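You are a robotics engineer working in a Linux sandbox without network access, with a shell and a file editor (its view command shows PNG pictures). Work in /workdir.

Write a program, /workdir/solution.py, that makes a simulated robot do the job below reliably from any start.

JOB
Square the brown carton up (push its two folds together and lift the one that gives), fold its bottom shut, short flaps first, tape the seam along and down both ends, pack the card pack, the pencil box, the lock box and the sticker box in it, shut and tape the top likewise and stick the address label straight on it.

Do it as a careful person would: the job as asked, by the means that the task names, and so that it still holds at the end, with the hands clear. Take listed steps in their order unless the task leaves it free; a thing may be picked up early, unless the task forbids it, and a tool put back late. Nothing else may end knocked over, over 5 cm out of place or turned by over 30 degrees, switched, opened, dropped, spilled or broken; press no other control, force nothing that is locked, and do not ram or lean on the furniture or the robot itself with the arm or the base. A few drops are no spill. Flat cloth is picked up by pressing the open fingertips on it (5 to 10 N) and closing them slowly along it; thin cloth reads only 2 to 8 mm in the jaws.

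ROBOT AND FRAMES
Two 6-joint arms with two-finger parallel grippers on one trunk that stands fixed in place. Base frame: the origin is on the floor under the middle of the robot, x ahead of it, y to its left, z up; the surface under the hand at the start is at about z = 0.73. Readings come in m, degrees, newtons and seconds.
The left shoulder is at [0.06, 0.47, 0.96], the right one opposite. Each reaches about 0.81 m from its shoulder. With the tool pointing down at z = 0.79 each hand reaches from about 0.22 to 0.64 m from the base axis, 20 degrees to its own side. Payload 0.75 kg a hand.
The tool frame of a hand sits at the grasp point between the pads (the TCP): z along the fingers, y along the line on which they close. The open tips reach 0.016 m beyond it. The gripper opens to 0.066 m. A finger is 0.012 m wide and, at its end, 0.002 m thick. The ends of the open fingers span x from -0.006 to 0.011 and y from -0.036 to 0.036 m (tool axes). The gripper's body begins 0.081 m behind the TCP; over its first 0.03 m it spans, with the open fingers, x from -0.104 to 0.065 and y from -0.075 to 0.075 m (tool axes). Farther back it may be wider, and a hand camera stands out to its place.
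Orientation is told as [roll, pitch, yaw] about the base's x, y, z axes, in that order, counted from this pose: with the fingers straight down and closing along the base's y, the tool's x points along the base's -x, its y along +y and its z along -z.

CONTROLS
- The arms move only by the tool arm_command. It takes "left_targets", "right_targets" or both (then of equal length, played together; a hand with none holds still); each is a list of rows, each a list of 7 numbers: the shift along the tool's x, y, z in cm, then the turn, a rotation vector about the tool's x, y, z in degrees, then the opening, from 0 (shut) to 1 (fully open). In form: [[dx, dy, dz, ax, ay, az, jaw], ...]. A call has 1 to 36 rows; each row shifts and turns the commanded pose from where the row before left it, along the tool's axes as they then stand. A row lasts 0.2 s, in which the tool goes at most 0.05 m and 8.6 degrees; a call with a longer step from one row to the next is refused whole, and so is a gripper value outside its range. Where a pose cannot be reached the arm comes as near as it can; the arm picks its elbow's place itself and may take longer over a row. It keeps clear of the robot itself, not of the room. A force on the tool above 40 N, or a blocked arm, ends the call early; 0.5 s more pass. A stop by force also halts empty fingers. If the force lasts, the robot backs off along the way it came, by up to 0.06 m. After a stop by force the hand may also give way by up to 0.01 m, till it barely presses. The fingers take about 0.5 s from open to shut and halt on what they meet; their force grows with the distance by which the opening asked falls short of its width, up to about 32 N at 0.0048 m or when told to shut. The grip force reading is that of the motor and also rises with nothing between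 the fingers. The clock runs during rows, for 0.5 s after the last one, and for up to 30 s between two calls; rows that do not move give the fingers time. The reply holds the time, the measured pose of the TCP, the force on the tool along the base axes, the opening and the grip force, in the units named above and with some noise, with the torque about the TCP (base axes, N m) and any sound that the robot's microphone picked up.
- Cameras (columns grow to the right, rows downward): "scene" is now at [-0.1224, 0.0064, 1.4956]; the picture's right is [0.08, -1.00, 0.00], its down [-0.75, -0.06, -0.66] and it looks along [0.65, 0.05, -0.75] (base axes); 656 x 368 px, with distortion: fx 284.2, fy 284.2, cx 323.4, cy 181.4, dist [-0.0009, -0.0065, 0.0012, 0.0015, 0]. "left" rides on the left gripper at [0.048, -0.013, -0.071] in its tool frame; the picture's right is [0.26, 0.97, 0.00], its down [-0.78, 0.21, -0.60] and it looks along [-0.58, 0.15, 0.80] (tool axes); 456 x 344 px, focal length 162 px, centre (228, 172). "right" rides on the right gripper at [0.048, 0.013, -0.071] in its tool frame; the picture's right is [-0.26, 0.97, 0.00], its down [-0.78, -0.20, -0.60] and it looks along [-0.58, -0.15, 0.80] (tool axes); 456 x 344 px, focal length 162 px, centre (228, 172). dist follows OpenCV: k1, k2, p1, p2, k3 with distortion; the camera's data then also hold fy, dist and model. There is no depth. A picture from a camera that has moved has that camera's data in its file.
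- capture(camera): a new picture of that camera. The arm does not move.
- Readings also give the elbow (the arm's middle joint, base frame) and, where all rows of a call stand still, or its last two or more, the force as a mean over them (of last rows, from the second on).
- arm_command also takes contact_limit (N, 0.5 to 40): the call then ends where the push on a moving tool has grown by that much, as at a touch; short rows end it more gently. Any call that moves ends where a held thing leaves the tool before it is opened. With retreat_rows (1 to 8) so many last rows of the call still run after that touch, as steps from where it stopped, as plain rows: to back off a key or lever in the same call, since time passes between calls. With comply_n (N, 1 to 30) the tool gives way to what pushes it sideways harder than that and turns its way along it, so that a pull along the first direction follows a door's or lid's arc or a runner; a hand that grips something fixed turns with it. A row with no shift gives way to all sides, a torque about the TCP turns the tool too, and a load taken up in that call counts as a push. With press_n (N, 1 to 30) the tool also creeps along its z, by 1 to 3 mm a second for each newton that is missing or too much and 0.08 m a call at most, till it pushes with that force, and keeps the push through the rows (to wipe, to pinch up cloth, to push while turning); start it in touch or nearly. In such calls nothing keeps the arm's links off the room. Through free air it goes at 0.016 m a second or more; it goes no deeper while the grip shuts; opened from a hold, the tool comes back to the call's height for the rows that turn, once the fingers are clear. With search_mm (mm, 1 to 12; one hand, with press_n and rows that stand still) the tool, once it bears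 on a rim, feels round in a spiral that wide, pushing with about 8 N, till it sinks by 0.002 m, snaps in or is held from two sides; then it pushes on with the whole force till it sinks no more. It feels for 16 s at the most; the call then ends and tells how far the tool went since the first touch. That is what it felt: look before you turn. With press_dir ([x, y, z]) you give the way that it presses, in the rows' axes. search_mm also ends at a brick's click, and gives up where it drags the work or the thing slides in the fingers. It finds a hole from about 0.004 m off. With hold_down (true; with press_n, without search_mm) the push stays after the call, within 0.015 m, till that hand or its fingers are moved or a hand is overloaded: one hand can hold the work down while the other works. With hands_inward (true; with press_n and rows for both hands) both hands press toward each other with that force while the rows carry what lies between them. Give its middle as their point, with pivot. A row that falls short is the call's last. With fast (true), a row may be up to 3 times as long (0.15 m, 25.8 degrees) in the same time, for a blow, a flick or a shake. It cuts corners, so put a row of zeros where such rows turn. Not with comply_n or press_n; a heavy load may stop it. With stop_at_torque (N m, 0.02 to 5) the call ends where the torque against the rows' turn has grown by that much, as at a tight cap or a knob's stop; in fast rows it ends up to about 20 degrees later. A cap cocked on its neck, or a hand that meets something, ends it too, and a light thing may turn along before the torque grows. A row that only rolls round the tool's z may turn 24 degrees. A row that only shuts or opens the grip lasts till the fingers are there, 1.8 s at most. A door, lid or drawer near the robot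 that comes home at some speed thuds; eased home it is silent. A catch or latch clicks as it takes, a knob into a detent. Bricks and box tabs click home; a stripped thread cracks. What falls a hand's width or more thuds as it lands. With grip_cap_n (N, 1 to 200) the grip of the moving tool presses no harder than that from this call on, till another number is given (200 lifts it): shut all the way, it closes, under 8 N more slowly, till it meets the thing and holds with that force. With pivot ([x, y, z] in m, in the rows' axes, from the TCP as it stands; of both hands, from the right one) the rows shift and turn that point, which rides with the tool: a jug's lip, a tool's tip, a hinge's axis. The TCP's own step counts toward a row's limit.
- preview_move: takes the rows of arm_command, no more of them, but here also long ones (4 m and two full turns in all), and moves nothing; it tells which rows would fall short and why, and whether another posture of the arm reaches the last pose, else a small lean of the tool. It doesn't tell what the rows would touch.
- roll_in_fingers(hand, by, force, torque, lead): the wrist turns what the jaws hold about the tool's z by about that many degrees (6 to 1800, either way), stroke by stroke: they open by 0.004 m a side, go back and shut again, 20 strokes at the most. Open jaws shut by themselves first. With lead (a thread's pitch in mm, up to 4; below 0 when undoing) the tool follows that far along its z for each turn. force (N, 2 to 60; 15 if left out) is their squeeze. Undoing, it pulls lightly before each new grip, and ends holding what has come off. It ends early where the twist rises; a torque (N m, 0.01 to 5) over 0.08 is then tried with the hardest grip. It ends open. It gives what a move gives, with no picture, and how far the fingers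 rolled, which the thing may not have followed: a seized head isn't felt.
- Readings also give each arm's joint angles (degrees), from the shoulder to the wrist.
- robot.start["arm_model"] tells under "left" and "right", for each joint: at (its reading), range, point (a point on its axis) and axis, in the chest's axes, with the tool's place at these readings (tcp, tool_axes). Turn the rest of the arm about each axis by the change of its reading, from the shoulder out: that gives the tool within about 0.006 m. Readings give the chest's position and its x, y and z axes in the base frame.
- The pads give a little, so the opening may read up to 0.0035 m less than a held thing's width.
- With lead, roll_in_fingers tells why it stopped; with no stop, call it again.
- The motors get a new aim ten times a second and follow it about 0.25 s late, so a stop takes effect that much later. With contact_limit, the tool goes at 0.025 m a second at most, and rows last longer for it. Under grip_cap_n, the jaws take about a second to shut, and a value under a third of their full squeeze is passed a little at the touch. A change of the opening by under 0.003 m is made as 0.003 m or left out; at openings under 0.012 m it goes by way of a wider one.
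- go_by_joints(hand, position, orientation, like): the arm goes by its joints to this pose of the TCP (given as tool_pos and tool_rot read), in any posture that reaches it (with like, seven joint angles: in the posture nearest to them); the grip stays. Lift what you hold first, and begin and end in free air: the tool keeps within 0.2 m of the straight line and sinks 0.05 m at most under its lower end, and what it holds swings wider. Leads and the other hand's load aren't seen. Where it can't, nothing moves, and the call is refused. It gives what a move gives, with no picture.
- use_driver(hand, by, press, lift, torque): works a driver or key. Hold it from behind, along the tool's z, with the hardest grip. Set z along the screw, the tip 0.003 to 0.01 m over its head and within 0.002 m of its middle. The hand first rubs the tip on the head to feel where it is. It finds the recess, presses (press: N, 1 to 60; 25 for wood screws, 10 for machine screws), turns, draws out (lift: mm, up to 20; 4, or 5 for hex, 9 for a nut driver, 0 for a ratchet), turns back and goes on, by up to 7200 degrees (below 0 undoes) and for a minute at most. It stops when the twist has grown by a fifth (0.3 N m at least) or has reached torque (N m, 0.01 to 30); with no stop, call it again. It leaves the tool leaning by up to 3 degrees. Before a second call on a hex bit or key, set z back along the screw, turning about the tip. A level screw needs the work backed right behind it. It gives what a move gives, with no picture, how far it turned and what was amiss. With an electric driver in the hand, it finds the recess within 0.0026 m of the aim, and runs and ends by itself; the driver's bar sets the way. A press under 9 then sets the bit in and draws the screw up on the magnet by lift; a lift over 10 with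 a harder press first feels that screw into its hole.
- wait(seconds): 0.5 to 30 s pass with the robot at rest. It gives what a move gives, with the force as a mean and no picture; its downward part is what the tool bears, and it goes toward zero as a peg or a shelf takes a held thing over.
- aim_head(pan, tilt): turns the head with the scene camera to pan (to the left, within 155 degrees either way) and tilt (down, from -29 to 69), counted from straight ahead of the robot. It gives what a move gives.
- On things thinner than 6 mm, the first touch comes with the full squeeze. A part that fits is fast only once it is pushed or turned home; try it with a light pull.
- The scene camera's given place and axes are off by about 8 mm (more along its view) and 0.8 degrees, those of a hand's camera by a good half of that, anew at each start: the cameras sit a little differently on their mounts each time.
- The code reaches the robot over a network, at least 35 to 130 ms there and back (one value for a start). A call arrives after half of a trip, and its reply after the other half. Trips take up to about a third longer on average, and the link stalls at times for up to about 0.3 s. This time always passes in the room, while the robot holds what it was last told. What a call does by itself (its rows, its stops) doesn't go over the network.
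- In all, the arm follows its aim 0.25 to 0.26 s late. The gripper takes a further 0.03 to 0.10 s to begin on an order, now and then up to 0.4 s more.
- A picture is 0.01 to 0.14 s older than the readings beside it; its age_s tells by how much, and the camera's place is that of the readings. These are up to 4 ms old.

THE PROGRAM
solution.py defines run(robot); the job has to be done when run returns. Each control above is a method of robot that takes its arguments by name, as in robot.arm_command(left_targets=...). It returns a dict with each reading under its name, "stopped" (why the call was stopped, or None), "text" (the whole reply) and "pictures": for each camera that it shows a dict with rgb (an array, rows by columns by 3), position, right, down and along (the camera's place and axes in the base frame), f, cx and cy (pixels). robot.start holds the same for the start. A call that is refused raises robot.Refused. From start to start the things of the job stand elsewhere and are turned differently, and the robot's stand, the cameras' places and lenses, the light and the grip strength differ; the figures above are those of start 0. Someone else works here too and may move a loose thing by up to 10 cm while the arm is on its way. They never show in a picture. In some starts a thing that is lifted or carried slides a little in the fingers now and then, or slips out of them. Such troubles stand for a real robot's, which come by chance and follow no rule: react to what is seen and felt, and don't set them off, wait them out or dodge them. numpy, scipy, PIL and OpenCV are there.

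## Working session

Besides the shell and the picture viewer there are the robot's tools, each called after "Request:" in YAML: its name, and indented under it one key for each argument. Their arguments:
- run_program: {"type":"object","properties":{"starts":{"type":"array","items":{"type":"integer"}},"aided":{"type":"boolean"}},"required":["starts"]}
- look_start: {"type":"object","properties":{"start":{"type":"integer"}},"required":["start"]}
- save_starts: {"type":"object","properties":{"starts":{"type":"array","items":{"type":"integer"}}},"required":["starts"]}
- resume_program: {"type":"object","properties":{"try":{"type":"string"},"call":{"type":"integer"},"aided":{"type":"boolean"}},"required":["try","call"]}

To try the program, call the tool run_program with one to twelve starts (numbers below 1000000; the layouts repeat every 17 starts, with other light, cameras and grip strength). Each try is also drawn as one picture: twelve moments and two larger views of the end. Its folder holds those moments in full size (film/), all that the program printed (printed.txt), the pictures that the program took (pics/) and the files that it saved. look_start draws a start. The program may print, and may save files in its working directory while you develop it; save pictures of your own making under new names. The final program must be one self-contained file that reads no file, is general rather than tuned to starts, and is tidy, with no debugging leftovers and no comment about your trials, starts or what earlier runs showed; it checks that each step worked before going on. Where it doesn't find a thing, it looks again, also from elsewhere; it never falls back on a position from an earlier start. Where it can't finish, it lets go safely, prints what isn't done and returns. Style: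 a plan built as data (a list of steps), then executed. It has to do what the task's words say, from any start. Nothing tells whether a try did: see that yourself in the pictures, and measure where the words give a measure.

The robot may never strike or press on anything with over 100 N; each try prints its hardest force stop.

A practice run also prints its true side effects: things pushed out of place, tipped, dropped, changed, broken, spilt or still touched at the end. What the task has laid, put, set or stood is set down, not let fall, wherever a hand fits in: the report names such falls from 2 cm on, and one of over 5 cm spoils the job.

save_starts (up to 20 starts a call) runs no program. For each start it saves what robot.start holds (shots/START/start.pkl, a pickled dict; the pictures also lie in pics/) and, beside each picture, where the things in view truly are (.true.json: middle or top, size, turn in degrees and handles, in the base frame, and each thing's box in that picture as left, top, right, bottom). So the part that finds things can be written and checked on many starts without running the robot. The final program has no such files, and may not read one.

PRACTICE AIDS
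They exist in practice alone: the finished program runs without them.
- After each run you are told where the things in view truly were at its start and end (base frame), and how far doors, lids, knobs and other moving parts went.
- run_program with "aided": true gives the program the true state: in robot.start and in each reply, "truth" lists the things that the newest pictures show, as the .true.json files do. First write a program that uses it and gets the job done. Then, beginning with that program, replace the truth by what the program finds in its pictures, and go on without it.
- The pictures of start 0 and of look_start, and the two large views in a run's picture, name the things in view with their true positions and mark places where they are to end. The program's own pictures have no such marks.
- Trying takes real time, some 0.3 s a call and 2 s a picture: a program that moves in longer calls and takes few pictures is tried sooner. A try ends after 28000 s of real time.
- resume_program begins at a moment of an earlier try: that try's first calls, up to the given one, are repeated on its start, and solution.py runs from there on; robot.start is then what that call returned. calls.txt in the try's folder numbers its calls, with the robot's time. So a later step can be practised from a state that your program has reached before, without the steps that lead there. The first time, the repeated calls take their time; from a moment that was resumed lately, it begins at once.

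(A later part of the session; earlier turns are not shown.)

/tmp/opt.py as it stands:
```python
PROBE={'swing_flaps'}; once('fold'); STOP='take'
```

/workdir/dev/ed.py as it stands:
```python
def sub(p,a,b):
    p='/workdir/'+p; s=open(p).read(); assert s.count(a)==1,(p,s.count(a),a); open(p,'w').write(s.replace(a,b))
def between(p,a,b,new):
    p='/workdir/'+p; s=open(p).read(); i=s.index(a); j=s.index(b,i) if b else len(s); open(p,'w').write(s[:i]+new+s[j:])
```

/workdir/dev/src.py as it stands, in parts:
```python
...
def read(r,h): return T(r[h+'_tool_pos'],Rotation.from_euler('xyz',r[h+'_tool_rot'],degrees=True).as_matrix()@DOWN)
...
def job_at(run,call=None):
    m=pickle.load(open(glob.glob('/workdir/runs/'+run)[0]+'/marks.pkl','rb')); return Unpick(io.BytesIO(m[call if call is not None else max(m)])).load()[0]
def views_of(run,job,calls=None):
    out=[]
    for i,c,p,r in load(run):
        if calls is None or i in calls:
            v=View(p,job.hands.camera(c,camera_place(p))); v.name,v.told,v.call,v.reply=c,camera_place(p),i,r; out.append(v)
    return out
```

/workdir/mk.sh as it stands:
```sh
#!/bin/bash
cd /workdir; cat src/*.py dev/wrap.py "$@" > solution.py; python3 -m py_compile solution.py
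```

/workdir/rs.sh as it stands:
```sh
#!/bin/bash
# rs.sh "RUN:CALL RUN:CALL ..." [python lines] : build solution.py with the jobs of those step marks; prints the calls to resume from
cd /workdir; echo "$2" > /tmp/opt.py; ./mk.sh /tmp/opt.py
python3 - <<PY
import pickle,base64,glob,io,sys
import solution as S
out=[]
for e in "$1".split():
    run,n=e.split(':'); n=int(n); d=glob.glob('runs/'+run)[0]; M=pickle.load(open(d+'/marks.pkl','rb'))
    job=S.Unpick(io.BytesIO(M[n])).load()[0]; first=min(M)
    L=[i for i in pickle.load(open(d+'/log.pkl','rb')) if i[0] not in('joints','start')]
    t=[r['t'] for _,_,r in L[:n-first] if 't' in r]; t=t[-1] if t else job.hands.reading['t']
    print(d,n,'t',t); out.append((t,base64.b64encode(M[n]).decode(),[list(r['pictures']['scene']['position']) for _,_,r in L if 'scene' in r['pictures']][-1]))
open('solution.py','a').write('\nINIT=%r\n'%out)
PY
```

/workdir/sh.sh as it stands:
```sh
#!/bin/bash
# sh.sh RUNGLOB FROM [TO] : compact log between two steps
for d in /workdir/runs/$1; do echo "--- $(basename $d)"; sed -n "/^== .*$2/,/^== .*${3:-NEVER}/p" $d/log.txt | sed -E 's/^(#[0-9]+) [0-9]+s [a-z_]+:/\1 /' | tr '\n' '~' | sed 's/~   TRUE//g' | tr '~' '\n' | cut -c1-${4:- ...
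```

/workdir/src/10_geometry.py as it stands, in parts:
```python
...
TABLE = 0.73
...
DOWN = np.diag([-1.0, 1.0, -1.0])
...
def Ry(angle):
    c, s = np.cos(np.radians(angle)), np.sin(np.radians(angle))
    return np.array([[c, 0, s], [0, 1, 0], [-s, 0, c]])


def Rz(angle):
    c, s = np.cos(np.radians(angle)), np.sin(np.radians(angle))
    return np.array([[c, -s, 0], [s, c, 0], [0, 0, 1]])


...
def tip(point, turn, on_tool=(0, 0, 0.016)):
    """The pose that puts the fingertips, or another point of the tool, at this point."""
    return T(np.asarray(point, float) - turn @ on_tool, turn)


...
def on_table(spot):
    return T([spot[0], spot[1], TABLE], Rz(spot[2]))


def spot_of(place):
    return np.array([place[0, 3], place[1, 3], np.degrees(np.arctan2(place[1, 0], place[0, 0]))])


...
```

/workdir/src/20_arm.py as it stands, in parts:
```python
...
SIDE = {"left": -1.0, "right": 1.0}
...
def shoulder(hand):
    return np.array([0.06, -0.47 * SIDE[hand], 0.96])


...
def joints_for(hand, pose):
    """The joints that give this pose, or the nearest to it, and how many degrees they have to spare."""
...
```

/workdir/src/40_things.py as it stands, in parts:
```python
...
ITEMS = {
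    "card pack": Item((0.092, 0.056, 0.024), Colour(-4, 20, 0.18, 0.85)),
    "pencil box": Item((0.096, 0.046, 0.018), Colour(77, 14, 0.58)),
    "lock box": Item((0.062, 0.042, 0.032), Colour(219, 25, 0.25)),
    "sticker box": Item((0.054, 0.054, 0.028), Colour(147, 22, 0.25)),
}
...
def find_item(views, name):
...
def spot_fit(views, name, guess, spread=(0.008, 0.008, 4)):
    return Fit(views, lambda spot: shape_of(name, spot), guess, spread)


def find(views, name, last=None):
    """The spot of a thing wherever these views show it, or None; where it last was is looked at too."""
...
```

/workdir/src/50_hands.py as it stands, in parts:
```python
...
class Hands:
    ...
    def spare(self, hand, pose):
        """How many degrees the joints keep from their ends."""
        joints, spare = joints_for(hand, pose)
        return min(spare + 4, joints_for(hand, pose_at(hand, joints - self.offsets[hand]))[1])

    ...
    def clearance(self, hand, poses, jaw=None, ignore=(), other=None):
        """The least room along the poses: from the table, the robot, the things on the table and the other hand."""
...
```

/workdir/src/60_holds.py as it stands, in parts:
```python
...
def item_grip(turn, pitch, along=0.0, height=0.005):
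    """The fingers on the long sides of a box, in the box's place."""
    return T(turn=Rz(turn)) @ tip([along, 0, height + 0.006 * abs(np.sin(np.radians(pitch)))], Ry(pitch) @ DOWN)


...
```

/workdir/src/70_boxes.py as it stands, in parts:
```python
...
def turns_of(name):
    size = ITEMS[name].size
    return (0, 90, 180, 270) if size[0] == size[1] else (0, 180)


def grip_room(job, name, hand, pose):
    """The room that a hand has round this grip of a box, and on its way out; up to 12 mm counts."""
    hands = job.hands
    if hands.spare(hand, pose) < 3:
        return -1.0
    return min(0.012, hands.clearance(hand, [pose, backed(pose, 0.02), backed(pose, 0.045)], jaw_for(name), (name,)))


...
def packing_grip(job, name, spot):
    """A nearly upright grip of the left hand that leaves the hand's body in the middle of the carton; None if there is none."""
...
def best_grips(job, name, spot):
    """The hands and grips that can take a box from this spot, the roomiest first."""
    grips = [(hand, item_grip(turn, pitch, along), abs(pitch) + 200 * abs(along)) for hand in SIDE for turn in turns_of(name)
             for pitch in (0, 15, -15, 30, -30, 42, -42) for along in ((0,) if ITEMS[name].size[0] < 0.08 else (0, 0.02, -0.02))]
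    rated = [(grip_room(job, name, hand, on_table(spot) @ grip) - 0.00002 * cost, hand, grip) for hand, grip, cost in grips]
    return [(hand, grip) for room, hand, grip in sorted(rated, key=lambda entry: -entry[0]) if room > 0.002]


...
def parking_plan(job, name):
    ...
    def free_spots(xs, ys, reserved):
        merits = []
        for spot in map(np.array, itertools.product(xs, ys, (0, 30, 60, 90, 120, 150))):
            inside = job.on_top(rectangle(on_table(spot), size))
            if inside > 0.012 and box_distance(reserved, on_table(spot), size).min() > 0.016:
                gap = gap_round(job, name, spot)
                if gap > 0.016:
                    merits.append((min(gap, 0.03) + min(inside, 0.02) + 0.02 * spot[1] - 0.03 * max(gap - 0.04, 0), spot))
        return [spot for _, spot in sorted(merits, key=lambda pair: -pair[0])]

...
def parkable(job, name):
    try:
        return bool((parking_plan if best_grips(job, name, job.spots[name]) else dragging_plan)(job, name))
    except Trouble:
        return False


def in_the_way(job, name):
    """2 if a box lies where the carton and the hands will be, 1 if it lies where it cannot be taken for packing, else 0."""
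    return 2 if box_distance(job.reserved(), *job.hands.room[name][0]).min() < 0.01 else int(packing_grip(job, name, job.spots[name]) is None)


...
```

```bash
cd /workdir && ./sh.sh '121_start61' 'choose' 'bring the' 150 | head -50; ./sh.sh '121_start61' 'pack the sticker' NEVER 150 | head -14;  grep -B3 -A3 'STOP' runs/121_start61/log.txt | cut -c1-170 | head -20
```

```text
--- 121_start61
== 25 [1] choose where to work
   chosen {'opening': [0.45, -0.12, 10.0], 'working': [0.37, -0.1, 50.0], 'packing': [0.37, -0.03, -31.0], 'popping': [0.332, -0.044, 19.966]}
== 25 [2] make room
#26 travel l 347,360,994 e -0,-0,1 F 4,-2,1 g 66.1 | r 347,-360,994 e 0,0,1 F 4,1,1 g 66.1 | 
#30 travel l 397,116,815 e -3,-1,-1 F -6,5,0 g 66.1 | 
#32 travel l 398,121,793 e -1,-1,-0 F 1,-2,2 g 66.1 | 
#33 settle l 399,125,790 e -0,2,-3 F -2,1,1 g 66.1 | 
#34 settle l 398,124,790 e -1,2,-3 F 3,-4,-3 g 66.1 | 
#35 move l 399,122,755 e 0,-0,2 F 1,-1,2 g 66.1 | 
#36 grip l 399,122,753 e -1,-0,-0 F -1,1,2 g 0.0 | 
#37 grip l 398,123,753 e -2,1,-0 F -2,2,2 g 65.8 | 
#38 move l 398,122,801 e -1,-0,-3 F -0,0,-4 g 65.8 | 
#39 travel l 397,122,811 e -2,-0,-5 F 0,1,-3 g 65.8 | 
#43 travel l 425,204,812 e -0,1,-4 F 6,-4,-3 g 65.8 | 
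#45 travel l 426,204,794 e 1,2,0 F 2,-1,2 g 65.8 | 
#46 move l 425,204,753 e 1,3,-1 F 0,-0,2 g 65.8 | 
#47 grip l 424,204,751 e -0,2,-2 F 1,1,4 g 55.7 | 
#48 move l 424,205,795 e -1,3,-5 F 0,1,-5 g 55.7 | 
#49 travel l 526,397,771 e 1,2,-0 F -8,1,1 g 55.7 | 
#50 move l 527,397,751 e 6,1,8 F -5,1,13 g 56.0 | 
#51 grip l 525,397,746 e 4,1,3 F -2,0,8 g 65.8 | 
#52 move l 525,396,797 e -0,1,-4 F -2,0,-2 g 65.8 | 
== 52 [3] bring the flat carton into reach
--- 121_start61
== 325 [18] pack the sticker box
#328 travel l 349,358,993 e 2,-2,-1 F 4,-2,1 g 60.2 | 
#331 travel l 287,104,999 e -1,-1,-2 F -2,5,-2 g 60.2 | 
#334 travel l 422,67,957 e 1,0,-1 F -10,8,-3 g 60.2 | 
#337 travel l 288,72,974 e -0,-2,-1 F 4,-6,-0 g 60.2 | 
Trouble in the step 'pack the sticker box': the sticker box is nowhere to be seen at trouble BBF=90 BTF=-24 FTF=-27 LBF=90 LW=87 at 356,-23,777 yaw -3
#341 move l 288,71,974 e -1,-1,-0 F 0,0,0 g 60.2 | 
#342 move l 275,85,1028 e -0,-1,-1 F -0,1,-4 g 60.2 | 
#343 travel l 348,359,993 e 1,-1,-1 F 5,-1,1 g 60.2 |  recovered BTF=-24 FTF=-27 LW=87 RBF=90 at 356,-23,777 yaw -30
   OWN at 356,-27,-30 skew 1 flaps -26,-3,-22,1 0.049 False
== 347 [18] pack the sticker box
#350 travel l 347,360,992 e 0,-1,-1 F 3,-1,-0 g 60.2 | 
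#353 travel l 287,104,998 e -1,-1,-3 F -3,5,-1 g 60.2 | 
#69 129s feel_table:move l 291,80,746 e -1,2,3 F -6,10,17 g 45.9 | r 443,-309,749 e 3,0,1 F -5,-0,5 g 46.2 | 
#70 130s feel_table:move l 291,80,746 e -1,2,3 F -5,9,17 g 45.9 | r 443,-310,749 e 4,0,3 F -6,-2,9 g 46.5 | 
#71 131s square_up:move l 290,80,746 e -1,2,1 F -3,3,5 g 45.9 | r 443,-310,749 e 3,-0,1 F -4,-1,-0 g 45.9 | 
   STOP stopped in row 5 (left hand): the force on the tool passed its limit at 41 N (the readings are from after the 
#73 133s squeeze:move l 297,52,749 e -3,4,0 F -4,5,2 g 45.9 | 
#74 135s squeeze:move l 297,52,749 e -4,10,-4 F -3,9,1 g 45.9 | r 434,-298,749 e 6,-12,-3 F 7,-6,-3 g 45.9 | 
#75 137s squeeze:move l 297,54,749 e -5,14,-6 F -3,10,-2 g 45.9 | r 432,-294,777 e 13,-26,-4 F 8,-11,-3 g 45.9 | 
```

```bash
cd /workdir && sed -n '/^def pack/,$p' src/77_turn.py; ls runs/121_start61/pics | sed -n '1,3p'; python3 - <<'E'
import cv2,numpy as np,glob
g=lambda c:sorted(glob.glob(f'runs/121_start61/pics/*_{c}.png'))
fs=[g('scene')[1]]+[g('scene')[-2]]
L=g('left'); print(L[-8:])
a=np.hstack([cv2.imread(f) for f in fs]); b=np.hstack([cv2.resize(cv2.imread(f),(328,247)) for f in L[-5:-1]])
cv2.imwrite('v/a.png',np.vstack([a,b]))
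E
```

```text
def pack(job, name):
    """Stacks a box in one half of the carton."""
    hands = job.hands

    def choose():
        grip = packing_grip(job, name, job.spots[name])
        if grip is None:
            raise Trouble(f"the {name} lies where the hand cannot take it for packing")
        return "left", grip

    if name not in job.spots:
        hands.travel({"left": packing_way(hands, place_of(job.carton), name, item_grip(0, 6, 0))[0]}, {"left": 1})
        if in_carton(job, name):
            return
    job.look_for(name, "left")
    for _ in range(3):
        if packing_grip(job, name, job.spots[name]) is None:
            park(job, name)
    _, grip = take(job, name, choose)
    hands.travel({"left": packing_way(hands, place_of(job.carton), name, grip)[0]})
    still_holding(job, "left", name)
    if not job.see_carton("right", shift=0.004, flaps=2):
        job.find_carton()
    above, between, inside = packing_way(hands, place_of(job.carton), name, grip)
    hands.move({"left": above})
    hands.settle("left")
    hands.move({"left": [between, raised(inside, 0.015)]}, step=0.015)
    set_down(job, "left", name, inside)
    hands.move({"left": [between, above]}, step=0.02)
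    if not in_carton(job, name):
        raise Trouble(f"the {name} is not to be seen in the carton")

000_left.json
000_left.png
000_right.json
['runs/121_start61/pics/406_left.png', 'runs/121_start61/pics/409_left.png', 'runs/121_start61/pics/415_left.png', 'runs/121_start61/pics/419_left.png', 'runs/121_start61/pics/422_left.png', 'runs/121_start61/pics/425_left.png', 'runs/121_start61/pics/428_left.png', 'runs/121_start61/pics/431_left.png']
```

View /workdir/v/a.png

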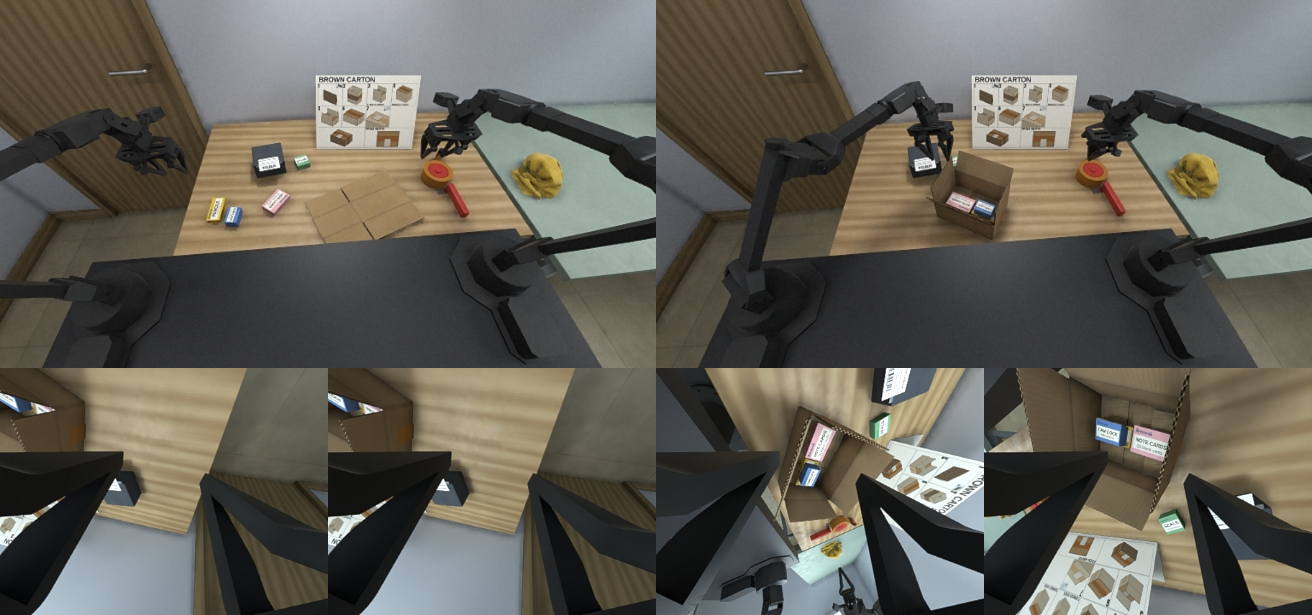

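```bash
cd /workdir && sed -n '64,269p' src/40_things.py; cat > dev/t33.py <<'E'
exec(open('/workdir/dev/src.py').read())
n='sticker box'
for c in (25,325):
    job=job_at('121_start61',c); print(c,job.spots[n],'way',in_the_way(job,n),'grips',[(h,spot_of(g).round(2)) for h,g in best_grips(job,n,job.spots[n])],'parkable',parkable(job,n), packing_grip(job,n,job.spots[n]) is not None)
V=views_of('121_start61',job,range(325,341))
for a,b in zip(V[::2],V[1::2]): print(a.call,a.name,b.name,find([a,b],n,job.spots[n]),find([b],n,job.spots[n]))
E
python3 dev/t33.py
```

```text
def flat_shape(place):
    """The flat carton; its place is under the middle of the lower long wall, y toward the left fold."""
    lines = [[[x, y0, z0], [x, y1, z1]] for x in (-0.121, -0.044, 0.044, 0.121)
             for y0, z0, y1, z1 in ((0.104, 0.008, -0.044, 0.012), (-0.046, 0.012, -0.254, 0.012))]
    lines += [[[x0, y, z], [x1, y, z]] for y, z in ((0.105, 0.006), (-0.045, 0.012), (-0.255, 0.010))
              for x0, x1 in ((-0.121, -0.046), (-0.044, 0.044), (0.046, 0.121))]
    return plain(app(place, lines)), NO_FACES


def roll_shape(place):
    """The upper side of the gun's roll; the gun's x leads from the handle to the roller, its z along the roll's axis."""
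    turns = np.radians(np.arange(0, 360, 24))
    circle = np.stack([np.cos(turns), np.sin(turns), 0 * turns], 1)
    return outline(app(place, [ROLL + circle * radius * 1.007 + 0.024 * Z for radius in (ROLL_RADIUS, HUB_RADIUS)])), NO_FACES


def gun_shape(place):
    return joined([roll_shape(place), box_shape(place @ HANDLE[0], HANDLE[1])])


def shape_of(name, spot):
    """A thing as it lies on the table."""
    place = on_table(spot)
    if name in ITEMS:
        return box_shape(place, ITEMS[name].size)
    return {"flat": flat_shape, "feeder": feeder_shape, "gun": lambda at: gun_shape(raised(at, GUN_HEIGHT))}[name](place)


# ---------------------------------------------------------------- finding the things anywhere on the table

def colour_map(views, colour, height):
    """Seen from above: the share of the views that show this colour there."""
    votes = sum(view.plan(view.painted(colour), height) for view in views)
    return (votes / np.maximum(sum(view.plan(view.free, height) for view in views), 1)).astype(np.float32)


def blur(image, width):
    return cv2.GaussianBlur(image, (0, 0), width / CELL)


def summits(merit, count):
    """The cells of the best few summits of a map."""
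    tops = np.argwhere(merit == cv2.dilate(merit, np.ones((15, 15))))
    return [tuple(cell) for cell in tops[np.argsort(-merit[tuple(tops.T)])[:count]]]


def square_grid(half, spacing):
    steps = np.arange(-round(half / spacing), round(half / spacing) + 1) * spacing
    return np.stack(np.meshgrid(steps, steps, 0, indexing="ij"), -1)[:, :, 0]


def matched(merit_on, width):
    """Spots in the order of their merit; merit_on gives it for a turned grid of points."""
    found = []
    for turn in np.arange(-width, width + 1, 5.0):
        points = app(on_table([0.45, -0.15, turn]), square_grid(0.66, CELL))
        merit = merit_on(points) * (np.abs(points[..., :2] - [0.45, -0.15]) < [0.27, 0.58]).all(-1)
        found += [(merit[cell], [*points[cell][:2], turn]) for cell in summits(merit, 3)]
    return [spot for _, spot in sorted(found, key=lambda pair: -pair[0])]


def pattern(lines=(), boxes=()):
    """A small map round its middle, of lines and of weighted rectangles."""
    image = np.zeros((141, 141), np.float32)
    cell = lambda point: (round(point[1] / CELL) + 70, round(point[0] / CELL) + 70)
    for start, end in lines:
        cv2.line(image, cell(start), cell(end), 1.0)
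    for start, end, weight in boxes:
        cv2.rectangle(image, cell(start), cell(end), weight, -1)
    return image


def flat_guesses(views):
    lines = flat_shape(T())[0][:, :2]
    lengthwise = np.abs(lines[:, 1, 1] - lines[:, 0, 1]) > 0.01
    strangers = [view.free * (1 - view.painted(BROWN)) for view in views]

    def merit_on(points):
        merit = 0
        for view, strange in zip(views, strangers):
            tones, free, strange = (view.plan(image, TABLE + 0.01, points) for image in (view.tones, view.free, strange))
            for axis, chosen in enumerate((lengthwise, ~lengthwise)):
                smooth = gaussian_filter1d(tones, 3, axis=1 - axis)
                step = (gaussian_filter1d(smooth, 0.9, axis=axis, order=1) ** 2).sum(2)
                energy = np.sqrt(step + (1.5 * gaussian_filter1d(smooth[..., 0], 0.9, axis=axis, order=2).clip(0)) ** 2)
                edges = cv2.erode(free, np.ones((7, 7))) * energy / (energy + 0.014)
                edges = maximum_filter1d(edges - gaussian_filter1d(edges, 5, axis=axis), 3, axis=axis)
                merit += cv2.filter2D(edges, -1, pattern(lines[chosen]), borderType=0)
            merit -= cv2.filter2D(strange, -1, pattern(boxes=[((-0.12, -0.25), (0.12, 0.1), 0.1)]), borderType=0)
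        return merit

    return matched(merit_on, 75)[:8]


def gun_guesses(views):
    red = pattern(boxes=[((-0.17, -0.05), (-0.02, 0.02), -0.5), ((-0.153, -0.03), (-0.028, -0.004), 2.0), ((0.0, -0.026), (0.066, 0.04), 1.0)])
    maps = [view.painted(RED) for view in views]
    return matched(lambda points: cv2.filter2D(sum(view.plan(image, TABLE + 0.046, points) for view, image in zip(views, maps)), -1, red), 90)[:2]


def silhouette(views, masks, point, size, turns):
    """The spot near the point at which a box covers most of the masks, and how well it is filled."""
    grid, best = square_grid(0.15, 0.002) + [*point, TABLE], (0, None, -np.inf)
    maps = [view.plan(mask, TABLE, grid) for view, mask in zip(views, masks)]
    for turn in turns:
        merit, area = 0, 0
        for view, seen in zip(views, maps):
            shadow = view.on_level(view.pixels(box_points(on_table([*point, turn]), size, 1)), TABLE)
            hull = cv2.convexHull(((shadow[:, 1::-1] - point[::-1]) / 0.002 + 75).clip(0, 150).round().astype(np.int32))
            stencil = cv2.fillConvexPoly(np.zeros((151, 151), np.float32), hull, 1.0)
            merit += cv2.filter2D(seen, -1, stencil, borderType=0)[55:96, 55:96]
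            area += (stencil * (seen != 0)).sum()
        cell = np.unravel_index(merit.argmax(), merit.shape)
        best = max(best, (merit[cell] / max(area, 0.3 * stencil.sum()), [*grid[55:96, 55:96][cell][:2], turn], merit[cell]), key=lambda found: found[-1])
    return np.array(best[1]), best[0]


def find_feeder(views):
    level = TABLE + LABEL_HEIGHT
    white, dark = (sum(view.plan(view.painted(colour), level) for view in views) / len(views) for colour in (WHITE, DARK))
    merit = blur(white, 0.02) * np.roll(blur(dark, 0.025), -16, axis=0) * (1 - 2.5 * blur(white, 0.07)).clip(0)
    masks = [2 * np.maximum(view.body, 1 - view.free) - 1 for view in views]
    spot, filled = silhouette(views, masks, GRID[summits(merit, 1)[0]][:2] + [LABEL_AHEAD - 0.005, 0], FEEDER_SIZE, range(-44, 45, 4))
    return spot if filled > 0.5 else None


def find_item(views, name):
    size, colour = ITEMS[name].size, ITEMS[name].colour
    share, white, wood = (colour_map(views, paint, TABLE + size[2] * 0.7) for paint in (colour, WHITE, BROWN))
    merit = (blur(share, 0.028) - 1.5 * blur(share, 0.08)) * (0.3 + blur(white, 0.02)) * (0.3 + blur(wood, 0.08))
    if merit.max() < 0.008:
        return None
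    others = lambda view: sum(view.painted(item.colour) for other, item in ITEMS.items() if other != name)
    masks = [view.free * (2 * view.body * (1 - others(view)) - 1) for view in views]
    spot, filled = silhouette(views, masks, GRID[summits(merit, 1)[0]][:2], size, range(0, 180, 5))
    return spot if filled > 0.4 else None


def spot_fit(views, name, guess, spread=(0.008, 0.008, 4)):
    return Fit(views, lambda spot: shape_of(name, spot), guess, spread)


def find(views, name, last=None):
    """The spot of a thing wherever these views show it, or None; where it last was is looked at too."""
    if name == "feeder":
        return find_feeder(views)
    if name in ITEMS:
        spot = find_item(views, name)
        return spot if spot is None or len(views) == 1 else spot_fit(views, name, spot, (0.004, 0.004, 4)).values
    guesses = {"flat": flat_guesses, "gun": gun_guesses}[name](views) + ([] if last is None else [last])
    best = max((spot_fit(views, name, guess) for guess in guesses), key=lambda fit: fit.score ** 2 * fit.seen)
    return best.values if best.score > 0.5 and best.seen > 12 else None


def largest_patch(mask):
    """The outline of the largest patch of a map, as points on the table."""
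    contours = cv2.findContours(mask.astype(np.uint8), cv2.RETR_EXTERNAL, cv2.CHAIN_APPROX_NONE)[0]
    cells = max(contours, key=cv2.contourArea)[:, 0] if contours else np.zeros((0, 2), int)
    return GRID[cells[:, 1], cells[:, 0], :2]


def first_fall(light, shown):
    """The first column in which a map grows darker all along, and by how much."""
    fall = np.ma.median(np.ma.array(light[:, :-3] - light[:, 3:], mask=~(shown[:, :-3] & shown[:, 3:])), axis=0).filled(0)
    first = np.argmax(fall > min(0.2, 0.7 * fall.max()))
    return first + fall[first:first + 4].argmax() + 1, fall[first:first + 4].max()


def find_table(view):
    """The place of the near left corner of what the view shows of the table."""
    corners = []
    for turn in np.arange(-10, 10.1, 1.0):
        points = app(on_table([0.45, 0.25, turn]), square_grid(0.36, CELL))
        light, free = view.plan(view.tones, TABLE, points)[..., 0], view.plan(view.free, TABLE, points) > 0.9
        left, sharpness = first_fall(light[50:130, 90:], free[50:130, 90:])
        strip = light[69::-1, 40:90 + left].T
        near, more = first_fall(strip, np.isfinite(strip))
        corners.append((sharpness + 0.3 * more - 0.01 * abs(turn), T(points[69 - near, 90 + left], Rz(turn))))
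    return max(corners, key=lambda pair: pair[0])[1]


def find_leaflet(view):
    """The spot of the folded card that stands at the back, or None."""
    white = view.plan(view.painted(WHITE._replace(darkest=0.1)), TABLE) * (GRID[..., 1] > -0.6)
    rim = largest_patch(cv2.morphologyEx(white, cv2.MORPH_CLOSE, np.ones((7, 7))) > 0.5)
    if len(rim) < 120:
        return None
    turn = max(range(-25, 26), key=lambda turn: np.histogram(along := rim @ Rz(turn)[:2, 0], 1, along.min() + np.array([0, 0.012]))[0][0])
    local = rim @ Rz(turn)[:2, :2]
    foot = local[local[:, 0] < local[:, 0].min() + 0.015]
    return np.array([*Rz(turn)[:2, :2] @ [foot[:, 0].min() + LEAFLET_SIZE[0] / 2, foot[:, 1].max() - LEAFLET_SIZE[1] / 2], turn])


def boxes_of(name, spot):
    """Boxes that hold a thing on the table."""
    place = on_table(spot)
    if name == "gun":
        return [(place @ T(ROLL), (0.112, 0.066, 0.058)), (place @ T(ROLL), (0.066, 0.112, 0.058)), (place @ T(ROLL), (0.094, 0.094, 0.058)),
                (place @ T([-0.09, -0.017, 0]), (0.127, 0.024, 0.046)), (place @ T([0.105, -0.04, 0]), (0.1, 0.046, 0.056))]
    if name == "feeder":
        return [(place, FEEDER_SIZE), (place @ T([-LABEL_AHEAD, 0, LABEL_HEIGHT - 0.003]), (*LABEL_SIZE, 0.004))]
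    if name == "leaflet":
        return [(place, (*LEAFLET_SIZE[:2], 0.1)), (place, (0.12, LEAFLET_SIZE[1], 0.19)), (place, (0.06, *LEAFLET_SIZE[1:]))]
    return [(place @ FLAT_MIDDLE, FLAT_SIZE)] if name == "flat" else [(place, ITEMS[name].size)]


25 [ 0.591  0.022 18.152] way 1 grips [] parkable False False
325 [ 0.591  0.022 18.152] way 1 grips [] parkable False False
325 scene scene None None
327 left scene None None
330 left scene None None
333 left scene None None
336 left scene None None
339 left scene None None
```

```bash
cd /workdir && cat dev/t12.py; cat dev/fake.py | head -60; cat > dev/t33.py <<'E'
exec(open('/workdir/dev/src.py').read())
n='sticker box'
job=job_at('121_start61',25); H=job.hands; spot=job.spots[n]; print({k:v.round(3) for k,v in job.spots.items()})
for hand in SIDE:
  for turn in turns_of(n):
    for pitch in (-65,-58,-50,-42,-30,30,42,50,58,65):
      pose=on_table(spot)@item_grip(turn,pitch); 
      if H.spare(hand,pose)>-3: print(hand,turn,pitch,round(H.spare(hand,pose)),round(grip_room(job,n,hand,pose),3), joints_for(hand,pose)[0].round())
E
python3 dev/t33.py
```

```text
import sys; sys.path.insert(0,'/workdir/dev')
from src import *
import copy
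LAY=pickle.load(open('/workdir/dev/layouts.pkl','rb')); base=job_at('111_start36',25)
def fresh(k,noise=0,seed=0):
    job=copy.copy(base); job.hands=copy.copy(base.hands); job.hands.room={}; job.spots={}; job.chosen={}; job.carton=None
    rng=np.random.default_rng(seed)
    job.hands.offsets={h:rng.normal(size=6)*np.array(OFFSET_SPREAD)*bool(noise) for h in SIDE}
    job.table=LAY[k][1]
    for n,s in LAY[k][0].items(): job.note(n,s+noise*rng.normal(size=3)*[.002,.002,1] if s is not None else None)
    return job
if __name__=='__main__':
  for k in map(int,sys.argv[2:]):
    job=fresh(k,float(sys.argv[1]),k); t=time.time(); choose_spots(job); out=[]
    for _ in range(8):
        awkward = sorted(((in_the_way(job, name), job.spots[name][1], name) for name in ITEMS), reverse=True)
        name = next((name for need, _, name in awkward if need and parkable(job, name)), None)
        if name is None: break
        if not best_grips(job, name, job.spots[name]):
            hand,pose,by=dragging_plan(job,name); job.note(name,job.spots[name]+by); out.append('DRAG'+name[:4]+hand[0]+str(by.round(2)))
        if in_the_way(job,name):
            try: hand,grip,spot=parking_plan(job,name); job.note(name,spot); out.append(name[:4]+hand[0])
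            except Trouble as e: out.append(str(e))
    print(k,job.chosen['packing'],out,'LEFT',[(n,in_the_way(job,n)) for n in ITEMS if in_the_way(job,n)],round(time.time()-t),flush=True)
"""dry run of solution.py on a kinematic stand-in: python3 dev/fake.py START"""
import sys,pickle,json,copy,os
import runpy; globals().update({k:v for k,v in runpy.run_path('/workdir/solution.py').items() if not k.startswith('__')})
class Fake:
    class Refused(Exception): pass
    def __init__(s,n):
        s.start=pickle.load(open(f'/workdir/shots/{n}/start.pkl','rb')); tr={}
        for c in('scene','left','right'):
            for t in json.load(open(f'/workdir/shots/{n}/pics/000_{c}.true.json'))['things']: tr[t['name']]=t
        s.start['truth']=list(tr.values()); s.r=copy.copy(s.start)
        s.M={h:T(s.r[h+'_tool_pos'],Rotation.from_euler('xyz',s.r[h+'_tool_rot'],degrees=True).as_matrix()@DOWN) for h in SIDE}
    def arm_command(s,**k):
        s.r=dict(s.r)
        for h in SIDE:
            assert len(k.get(h+'_targets',[]))<=36
            for row in k.get(h+'_targets',[]):
                assert np.linalg.norm(row[:3])<=5*(3 if k.get('fast') else 1) and np.linalg.norm(row[3:6])<=8.6*(3 if k.get('fast') else 1),row
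                s.M[h]=s.M[h]@T(np.array(row[:3])/100,rotm(row[3:6])); q,m=joints_for(h,s.M[h])
                if m<-2: print('FAKE unreachable',h,q,m)
                s.r[h+'_finger_gap']=round(row[6]*0.0659,4)
            s.r[h+'_tool_pos']=list(s.M[h][:3,3]); s.r[h+'_tool_rot']=list(Rotation.from_matrix(s.M[h][:3,:3]@DOWN).as_euler('xyz',degrees=True))
        s.r['t']=round(s.r['t']+.5+.2*len(k.get('left_targets',k.get('right_targets'))),1); return s.r
    def __getattr__(s,n): return lambda **k: s.r
os.makedirs('/tmp/fake',exist_ok=True); os.chdir('/tmp/fake'); run(Fake(int(sys.argv[1])))
{'flat': array([ 0.317, -0.119, 19.966]), 'gun': array([ 0.43 , -0.505,  2.624]), 'feeder': array([0.592, 0.154, 8.   ]), 'card pack': array([  0.399,   0.122, 142.015]), 'pencil box': array([  0.387,   0.338, 176.715]), 'lock box': array([  0.348,   0.269, 171.865]), 'sticker box': array([ 0.591,  0.022, 18.152]), 'leaflet': array([ 0.755, -0.264, -5.   ])}
left 90 42 2 -1.0 [ 33.  68.  45.  41.  40. 115.]
left 90 50 4 -0.031 [31. 66. 53. 61. 35. 95.]
left 90 58 4 -0.033 [30. 67. 57. 82. 35. 75.]
left 90 65 2 -1.0 [29. 68. 59. 97. 38. 60.]
left 270 -65 2 -1.0 [  29.   68.   59.   97.   38. -120.]
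left 270 -58 4 -0.037 [  30.   67.   57.   82.   35. -105.]
left 270 -50 4 -0.034 [ 31.  66.  53.  61.  35. -85.]
left 270 -42 2 -1.0 [ 33.  68.  45.  41.  40. -65.]
right 0 -65 -1 -1.0 [ 51.  71.  53. -98.  30. 115.]
right 0 -58 0 -1.0 [ 51.  70.  50. -77.  28.  94.]
right 0 -50 -1 -1.0 [ 50.  71.  43. -51.  31.  68.]
right 180 50 -1 -1.0 [  50.   71.   43.  -51.   31. -112.]
right 180 58 0 -1.0 [ 51.  70.  50. -77.  28. -86.]
right 180 65 -1 -1.0 [ 51.  71.  53. -98.  30. -65.]
```

```bash
cd /workdir && cat > dev/t33.py <<'E'
exec(open('/workdir/dev/src.py').read())
n='sticker box'
job=job_at('121_start61',25); H=job.hands; spot=job.spots[n]; print(H.offsets)
for hand in SIDE:
  az=np.degrees(np.arctan2(*(spot[:2]-shoulder(hand)[:2])[::-1]))
  for pitch in (-20,-30,-40,-50,-60,-70):
    o=[]
    for near in (0,.015):
      pose=tip([*(spot[:2]-near*Rz(az)[:2,0]),TABLE+.028],Rz(az)@Ry(pitch)@DOWN); o+=[round(H.spare(hand,pose),1),round(H.clearance(hand,[pose],.4,[n]),3)]
    print(hand,round(az),pitch,o,joints_for(hand,pose)[0].round())
hand='right'
for pitch in (-35,-42,-50,-58):
  for off in (0,8):
    for along,h in ((0,.005),(0,.012),(-.012,.005),(-.012,.012)):
      pose=on_table(spot+[0,0,off])@item_grip(0,pitch,along,h); print(pitch,off,along,h,round(H.spare(hand,pose),1),round(grip_room(job,n,hand,pose),3),end=' | ')
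    print()
E
python3 dev/t33.py
```

```text
{'left': array([-0.261,  0.331, -0.568,  1.128, -0.947,  2.398]), 'right': array([-0.017,  0.082, -0.044, -0.317, -0.853,  2.85 ])}
left -40 -20 [np.float64(-8.3), np.float64(-0.05), np.float64(-8.3), np.float64(-0.05)] [40. 79. 11.  0. 70. -0.]
left -40 -30 [np.float64(4.3), np.float64(-0.002), np.float64(9.2), np.float64(-0.005)] [40. 61. 50.  0. 39. -0.]
left -40 -40 [np.float64(10.7), np.float64(-0.006), np.float64(14.0), np.float64(-0.009)] [40. 56. 64.  0. 19. -0.]
left -40 -50 [np.float64(-0.5), np.float64(-0.008), np.float64(-3.6), np.float64(-0.022)] [40. 55. 74.  0.  1. -0.]
left -40 -60 [np.float64(-3.9), np.float64(-0.023), np.float64(-3.9), np.float64(-0.023)] [  40.   56.   79.  180.   15. -180.]
left -40 -70 [np.float64(-3.9), np.float64(-0.03), np.float64(-3.9), np.float64(-0.023)] [  40.   59.   82.  180.   31. -180.]
right 43 -20 [np.float64(-24.8), np.float64(-0.149), np.float64(-15.8), np.float64(-0.095)] [43. 79. 11. -0. 70.  0.]
right 43 -30 [np.float64(-10.0), np.float64(-0.06), np.float64(-2.9), np.float64(-0.017)] [43. 73. 26.  0. 51. -0.]
right 43 -40 [np.float64(2.3), np.float64(0.014), np.float64(7.0), np.float64(0.036)] [43. 63. 50. -0. 27. -0.]
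right 43 -50 [np.float64(6.2), np.float64(0.035), np.float64(2.5), np.float64(0.015)] [43. 60. 62.  0.  8. -0.]
right 43 -60 [np.float64(-4.7), np.float64(-0.028), np.float64(-4.7), np.float64(-0.028)] [  43.   60.   69.  180.    9. -180.]
right 43 -70 [np.float64(-4.7), np.float64(-0.028), np.float64(-4.7), np.float64(-0.028)] [  43.   63.   72.  180.   25. -180.]
-35 0 0 0.005 -12.8 -1.0 | -35 0 0 0.012 -12.1 -1.0 | -35 0 -0.012 0.005 -9.4 -1.0 | -35 0 -0.012 0.012 -8.0 -1.0 | 
-35 8 0 0.005 -12.8 -1.0 | -35 8 0 0.012 -12.2 -1.0 | -35 8 -0.012 0.005 -3.0 -1.0 | -35 8 -0.012 0.012 -2.1 -1.0 | 
-42 0 0 0.005 -5.7 -1.0 | -42 0 0 0.012 -4.6 -1.0 | -42 0 -0.012 0.005 -0.9 -1.0 | -42 0 -0.012 0.012 0.1 -1.0 | 
-42 8 0 0.005 -1.5 -1.0 | -42 8 0 0.012 -0.6 -1.0 | -42 8 -0.012 0.005 2.4 -1.0 | -42 8 -0.012 0.012 3.3 0.012 | 
-50 0 0 0.005 -1.2 -1.0 | -50 0 0 0.012 -0.2 -1.0 | -50 0 -0.012 0.005 1.9 -1.0 | -50 0 -0.012 0.012 2.8 -1.0 | 
-50 8 0 0.005 1.9 -1.0 | -50 8 0 0.012 2.9 -1.0 | -50 8 -0.012 0.005 4.7 0.012 | -50 8 -0.012 0.012 5.6 0.012 | 
-58 0 0 0.005 -0.3 -1.0 | -58 0 0 0.012 0.7 -1.0 | -58 0 -0.012 0.005 2.1 -1.0 | -58 0 -0.012 0.012 3.2 0.012 | 
-58 8 0 0.005 2.5 -1.0 | -58 8 0 0.012 3.5 0.012 | -58 8 -0.012 0.005 4.8 0.005 | -58 8 -0.012 0.012 5.8 0.012 | 
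```

```bash
cd /workdir && python3 - <<'E'
exec(open('/workdir/dev/ed.py').read())
between('src/70_boxes.py','def best_grips','def gap_round','''def best_grips(job, name, spot):
    """The hands and grips that can take a box from this spot, the roomiest first. Far out, only one aslant and near its end may do."""
    usual = (0,), (0, 15, -15, 30, -30, 42, -42), (0,) if ITEMS[name].size[0] < 0.08 else (0, 0.02, -0.02), (0.005,)
    stretched = (0, 8, -8), (36, -36, 44, -44, 52, -52), np.array([1, -1]) * (ITEMS[name].size[0] / 2 - 0.015), (0.009,)
    for choices in (usual, stretched):
        grips = [(hand, item_grip(turn + skew, pitch, along, height), abs(pitch) + 200 * abs(along) + abs(skew))
                 for hand in SIDE for turn in turns_of(name) for skew, pitch, along, height in itertools.product(*choices)]
        rated = [(grip_room(job, name, hand, on_table(spot) @ grip) - 0.00002 * cost, hand, grip) for hand, grip, cost in grips]
        found = [(hand, grip) for room, hand, grip in sorted(rated, key=lambda entry: -entry[0]) if room > 0.002]
        if found:
            break
    return found


''')
E
grep -n "def best_grips" src/70_boxes.py; sed -n '/^def best_grips/,/^def gap_round/p' src/70_boxes.py | tail -5; cat dev/ed.py; (python3 dev/t12.py 1 0 1 2 3 4 5 6 7 8 > /tmp/a.txt & python3 dev/t12.py 1 10 9 11 12 13 14 15 16 > /tmp/b.txt; wait); cat /tmp/a.txt /tmp/b.txt
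```

```text
86:def best_grips(job, name, spot):
            break
    return found


def gap_round(job, name, spot):
def sub(p,a,b):
    p='/workdir/'+p; s=open(p).read(); assert s.count(a)==1,(p,s.count(a),a); open(p,'w').write(s.replace(a,b))
def between(p,a,b,new):
    p='/workdir/'+p; s=open(p).read(); i=s.index(a); j=s.index(b,i) if b else len(s); open(p,'w').write(s[:i]+new+s[j:])
0 [  0.35  -0.04 -31.  ] ['sticl'] LEFT [] 8
1 [  0.37  -0.02 -31.  ] ['lockl', 'cardl', 'sticl'] LEFT [] 10
2 [  0.37  -0.03 -31.  ] ['sticl', 'pencl'] LEFT [] 9
3 [  0.35  -0.03 -31.  ] ['lockl', 'sticl', 'pencl', 'DRAGcardl[0.04 0.   0.  ]', 'cardl'] LEFT [] 13
4 [  0.36  -0.03 -31.  ] ['pencl'] LEFT [] 7
5 [  0.36  -0.03 -31.  ] ['cardl', 'pencl', 'lockl'] LEFT [] 9
6 [  0.37  -0.03 -31.  ] ['pencr', 'sticl'] LEFT [] 10
7 [  0.34  -0.04 -31.  ] ['lockl', 'cardl', 'pencr'] LEFT [] 10
8 [  0.39  -0.01 -31.  ] ['lockl', 'pencl'] LEFT [] 8
10 [  0.36  -0.03 -31.  ] ['cardl', 'sticr', 'sticl'] LEFT [] 16
9 [  0.34  -0.04 -31.  ] ['pencl', 'cardl'] LEFT [] 9
11 [  0.34  -0.04 -31.  ] ['sticl'] LEFT [] 8
12 [  0.4   0.  -31. ] ['cardl', 'sticl'] LEFT [] 10
13 [  0.35  -0.04 -31.  ] ['pencl', 'cardl'] LEFT [] 9
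14 [  0.42   0.   -24.  ] ['cardl', 'pencl'] LEFT [] 8
15 [  0.36  -0.03 -31.  ] ['pencl', 'lockr', 'lockl', 'cardl'] LEFT [] 12
16 [  0.34  -0.04 -31.  ] ['lockl', 'cardl'] LEFT [] 9
```

```bash
cd /workdir && grep -h -B7 -A1 'held thing' runs/121_*/log.txt runs/115_*/log.txt | grep -E 'held|grip |Trouble' | cut -c1-200 | head -40; ./sh.sh '121_start65' 'pack the pencil' NEVER 150 | head -24
```

```text
#288 503s take:grip l 577,396,749 e -3,-1,-4 F -3,0,1 g 44.8 | 
   STOP stopped in row 6 (left hand): the held thing left the tool; the commanded pose is now the measured one
Trouble in the step 'pack the pencil box': what the left hand carried has slipped out of its fingers
#53 101s take:grip l 277,70,752 e -0,-2,1 F -0,1,0 g 55.7 | 
   STOP stopped in row 5 (left hand): the held thing left the tool; the commanded pose is now the measured one
Trouble in the step 'make room': what the left hand carried has slipped out of its fingers
#72 126s take:grip l 531,90,751 e 1,-0,-1 F -5,5,2 g 52.9 | 
   STOP stopped in row 4 (left hand): the held thing left the tool; the commanded pose is now the measured one
Trouble in the step 'make room': what the left hand carried has slipped out of its fingers
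#346 631s take:grip l 336,258,750 e -0,-2,-2 F -1,1,4 g 41.0 | 
   STOP stopped in row 5 (left hand): the held thing left the tool; the commanded pose is now the measured one
Trouble in the step 'pack the lock box': what the left hand carried has slipped out of its fingers
#43 87s set_down:grip l 332,290,747 e 4,-1,1 F 0,0,3 g 65.6 | 
#52 100s take:grip l 478,20,752 e 1,-2,0 F -4,6,1 g 44.8 | 
   STOP stopped in row 4 (left hand): the held thing left the tool; the commanded pose is now the measured one
Trouble in the step 'make room': what the left hand carried has slipped out of its fingers
#81 136s set_down:grip l 481,299,747 e 0,7,4 F -4,4,16 g 63.2 | 
#90 151s take:grip l 328,181,749 e -3,2,-2 F -2,1,2 g 41.3 | 
   STOP stopped in row 6 (left hand): the held thing left the tool; the commanded pose is now the measured one
Trouble in the step 'make room': what the left hand carried has slipped out of its fingers
#35 77s take:grip l 336,127,749 e -1,1,-2 F -0,0,3 g 44.7 | 
   STOP stopped in row 4 (left hand): the held thing left the tool; the commanded pose is now the measured one
Trouble in the step 'make room': what the left hand carried has slipped out of its fingers
--- 121_start65
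== 276 [16] pack the pencil box
#279 travel l 348,359,994 e 1,-1,1 F 4,-0,1 g 65.6 | 
#284 travel l 587,392,817 e 0,-2,1 F -9,1,0 g 65.6 | 
#286 travel l 585,395,793 e 0,-2,-0 F 2,-0,1 g 65.6 | 
#287 move l 580,396,753 e -0,-1,-0 F 1,-0,1 g 65.6 | 
#288 grip l 577,396,749 e -3,-1,-4 F -3,0,1 g 44.8 | 
#289 move l 581,397,794 e -3,-0,-5 F 1,0,-4 g 44.8 | 
   STOP stopped in row 6 (left hand): the held thing left the tool; the commanded pose is now the measured one
Trouble in the step 'pack the pencil box': what the left hand carried has slipped out of its fingers at trouble FTF=-26 LBF=90 LW=87 RBF=90 at 360,-19
#292 move l 575,293,923 e -0,-0,-0 F -1,-0,-0 g 26.8 | 
#293 move l 576,294,976 e -0,-0,-6 F 1,-1,-3 g 26.8 | 
#294 travel l 347,362,995 e 0,2,1 F 4,-1,0 g 26.8 |  recovered BTF=-26 FTF=-26 LW=87 RBF=90 at 360,-19,777 yaw -30
   OWN at 359,-19,-31 skew 0 flaps -27,-4,-21,1 0.049 False
== 299 [16] pack the pencil box
#300 travel l 332,-55,933 e -5,-2,3 F -6,11,-2 g 65.8 | 
#304 travel l 346,362,993 e -1,1,-0 F 4,-2,1 g 65.8 | 
#307 travel l 286,103,1001 e -3,-2,0 F -3,4,-1 g 65.8 | 
#310 travel l 423,69,958 e 2,2,-0 F -8,7,-2 g 65.8 | 
#313 travel l 289,72,975 e 0,-1,-0 F 2,-5,1 g 65.8 | 
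Trouble in the step 'pack the pencil box': the pencil box is nowhere to be seen at trouble BBF=90 BTF=-26 FTF=-26 LBF=90 LW=87 RBF=90 at 360,-19,777 y
#317 move l 288,73,975 e -0,1,0 F -2,2,-3 g 65.8 | 
#318 move l 275,86,1032 e -0,-1,2 F 0,-0,-3 g 65.8 | 
#319 travel l 347,361,995 e 0,-0,1 F 4,-2,0 g 65.8 |  recovered BTF=-26 FTF=-26 LBF=90 LW=87 RBF=90 at 360,-19,777 yaw -30
```

```bash
cd /workdir && python3 - <<'E'
exec(open('/workdir/dev/ed.py').read())
sub('src/70_boxes.py','merits.append((min(gap, 0.03) + min(inside, 0.02) + 0.02 * spot[1] - 0.03 * max(gap - 0.04, 0), spot))',
 'merits.append((min(gap, 0.026) + 0.3 * min(inside, 0.09) + 0.02 * spot[1] - 0.03 * max(gap - 0.04, 0), spot))')
sub('src/40_things.py','''        spot = find_item(views, name)
        return spot if spot is None or len(views) == 1 else spot_fit(views, name, spot, (0.004, 0.004, 4)).values
''','''        for some in [views] + [[view] for view in views if len(views) > 1]:
            spot = find_item(some, name)
            if spot is not None:
                return spot if len(views) == 1 else spot_fit(some, name, spot, (0.004, 0.004, 4)).values
        return None
''')
E
cat > dev/t33.py <<'E'
exec(open('/workdir/dev/src.py').read())
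job=job_at('121_start61',325)
V=views_of('121_start61',job,range(326,341))
for a,b in zip(V[::2],V[1::2]): print(a.call,a.name,b.name,{n[:4]:find([a,b],n) for n in ITEMS})
print(job.table, job.spots)
job=job_at('121_start65',299)
V=views_of('121_start65',job,range(302,316))
for a,b in zip(V[::2],V[1::2]): print(a.call,a.name,b.name,{n[:4]:find([a,b],n) for n in ITEMS})
print(job.table, job.spots)
E
python3 dev/t33.py; sed -n '/^def in_carton/,/^def pack/p' src/77_turn.py; sed -n 1,45p src/40_things.py
```

```text
326 scene left {'card': array([ 0.383,  0.022, 59.818]), 'penc': array([ 0.329, -0.074, 58.569]), 'lock': array([ 0.337, -0.062, 60.176]), 'stic': None}
329 scene left {'card': array([ 0.394,  0.022, 64.926]), 'penc': None, 'lock': array([ 0.355, -0.069, 93.437]), 'stic': None}
332 scene left {'card': array([ 0.381,  0.013, 60.199]), 'penc': None, 'lock': array([ 0.349, -0.068, 60.149]), 'stic': array([ 0.591,  0.02 , 14.648])}
335 scene left {'card': array([ 0.374,  0.006, 59.764]), 'penc': None, 'lock': array([ 0.337, -0.066, 63.676]), 'stic': array([ 0.592,  0.021, 19.775])}
338 scene left {'card': array([ 0.382,  0.017, 59.896]), 'penc': None, 'lock': array([ 0.348, -0.067, 59.741]), 'stic': None}
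[[ 1.    -0.017  0.     0.227]
 [ 0.017  1.     0.     0.442]
 [ 0.     0.     1.     0.73 ]
 [ 0.     0.     0.     1.   ]] {'feeder': array([0.592, 0.154, 8.   ]), 'sticker box': array([ 0.591,  0.022, 18.152]), 'leaflet': array([ 0.755, -0.264, -5.   ]), 'gun': array([ 0.438, -0.506,  5.255])}
302 scene left {'card': array([ 0.387,  0.028, 57.563]), 'penc': None, 'lock': array([ 0.489,  0.225, 38.664]), 'stic': array([ 0.484,  0.315, 59.54 ])}
305 scene left {'card': array([ 0.398,  0.022, 68.326]), 'penc': None, 'lock': array([ 0.485,  0.225, 30.41 ]), 'stic': array([ 0.482,  0.315, 58.714])}
308 scene left {'card': array([ 0.386,  0.021, 58.894]), 'penc': None, 'lock': array([  0.484,   0.244, 160.   ]), 'stic': array([ 0.484,  0.315, 64.854])}
311 scene left {'card': array([ 0.383,  0.023, 56.777]), 'penc': None, 'lock': array([ 0.486,  0.225, 31.488]), 'stic': array([ 0.483,  0.314, 60.954])}
314 scene left {'card': array([ 0.389,  0.025, 59.606]), 'penc': None, 'lock': array([ 0.488,  0.225, 30.173]), 'stic': array([ 0.484,  0.315, 59.487])}
[[ 0.999  0.035  0.     0.313]
 [-0.035  0.999  0.     0.451]
 [ 0.     0.     1.     0.73 ]
 [ 0.     0.     0.     1.   ]] {'feeder': array([0.698, 0.154, 0.   ]), 'lock box': array([ 0.487,  0.226, 31.56 ]), 'sticker box': array([ 0.484,  0.315, 61.407]), 'leaflet': array([ 0.857, -0.198,  0.   ]), 'gun': array([ 0.507, -0.476, 11.972])}
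def in_carton(job, name):
    """Whether the left hand's camera, from over the carton, sees a box's colour in it."""
    view = job.hands.view("left")
    inside = rectangle(raised(on_table(job.carton.spot), 0.04), (2 * HALF_WIDE, 2 * HALF_LONG))
    return view.share(view.painted(ITEMS[name].colour), [inside]) > 0.012


def pack(job, name):
# ---------------------------------------------------------------- what the things look like

@dataclass
class Item:
    size: tuple  # length, width and height as it lies now
    colour: Colour

    def ways_to_lie(self):
        long, middle, short = sorted(self.size, reverse=True)
        return {(long, middle, short), (long, short, middle), (middle, short, long)}


ITEMS = {
    "card pack": Item((0.092, 0.056, 0.024), Colour(-4, 20, 0.18, 0.85)),
    "pencil box": Item((0.096, 0.046, 0.018), Colour(77, 14, 0.58)),
    "lock box": Item((0.062, 0.042, 0.032), Colour(219, 25, 0.25)),
    "sticker box": Item((0.054, 0.054, 0.028), Colour(147, 22, 0.25)),
}
RED = Colour(5, 16, 0.95)
WHITE = Colour(0, 180, 0.0, 0.13, 0.25)
DARK = Colour(0, 180, 0.0, 0.2, -9.0, -0.3)
BROWN = Colour(47, 18, 0.22, 0.62)
FEEDER_SIZE, LABEL_SIZE, LABEL_HEIGHT, LABEL_AHEAD = (0.118, 0.12, 0.075), (0.06, 0.076), 0.076, 0.053
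LEAFLET_SIZE = (0.19, 0.42, 0.28)
FLAT_SIZE, FLAT_MIDDLE = (0.244, 0.36, 0.013), T([0, -0.075, 0])
GUN_HEIGHT, ROLL, ROLL_RADIUS, HUB_RADIUS = 0.029, np.array([0.033, 0.007, 0]), 0.056, 0.038
HANDLE = T([-0.0905, -0.017, -0.015]), (0.125, 0.022, 0.03)
NO_FACES = np.zeros((0, 4, 3))


def plain(lines):
    return np.tile(lines, (1, 2, 1))


def outline(faces):
    return plain(np.stack([faces, np.roll(faces, -1, axis=1)], 2).reshape(-1, 2, 3))


def joined(shapes):
    return tuple(np.concatenate(part) for part in zip(*shapes))


def rectangle(place, size):
    return app(place, np.array([[1, 1, 0], [-1, 1, 0], [-1, -1, 0], [1, -1, 0]]) * [size[0] / 2, size[1] / 2, 0])
```

```bash
cd /workdir && grep -m1 "make room" runs/121_start54/log.txt; ./rs.sh "121_start54:25" "
def body(job):
    job.hands.rest(); n='card pack'
    print(job.spots[n], LOG.truth[n]['centre'], len(best_grips(job,n,job.spots[n])))
    drag(job,n); probe(); print(job.spots[n], LOG.truth[n]['centre'], LOG.truth[n]['yaw'])
" | tail -1
```

```text
== 25 [2] make room
runs/121_start54 25 t 45.8
```

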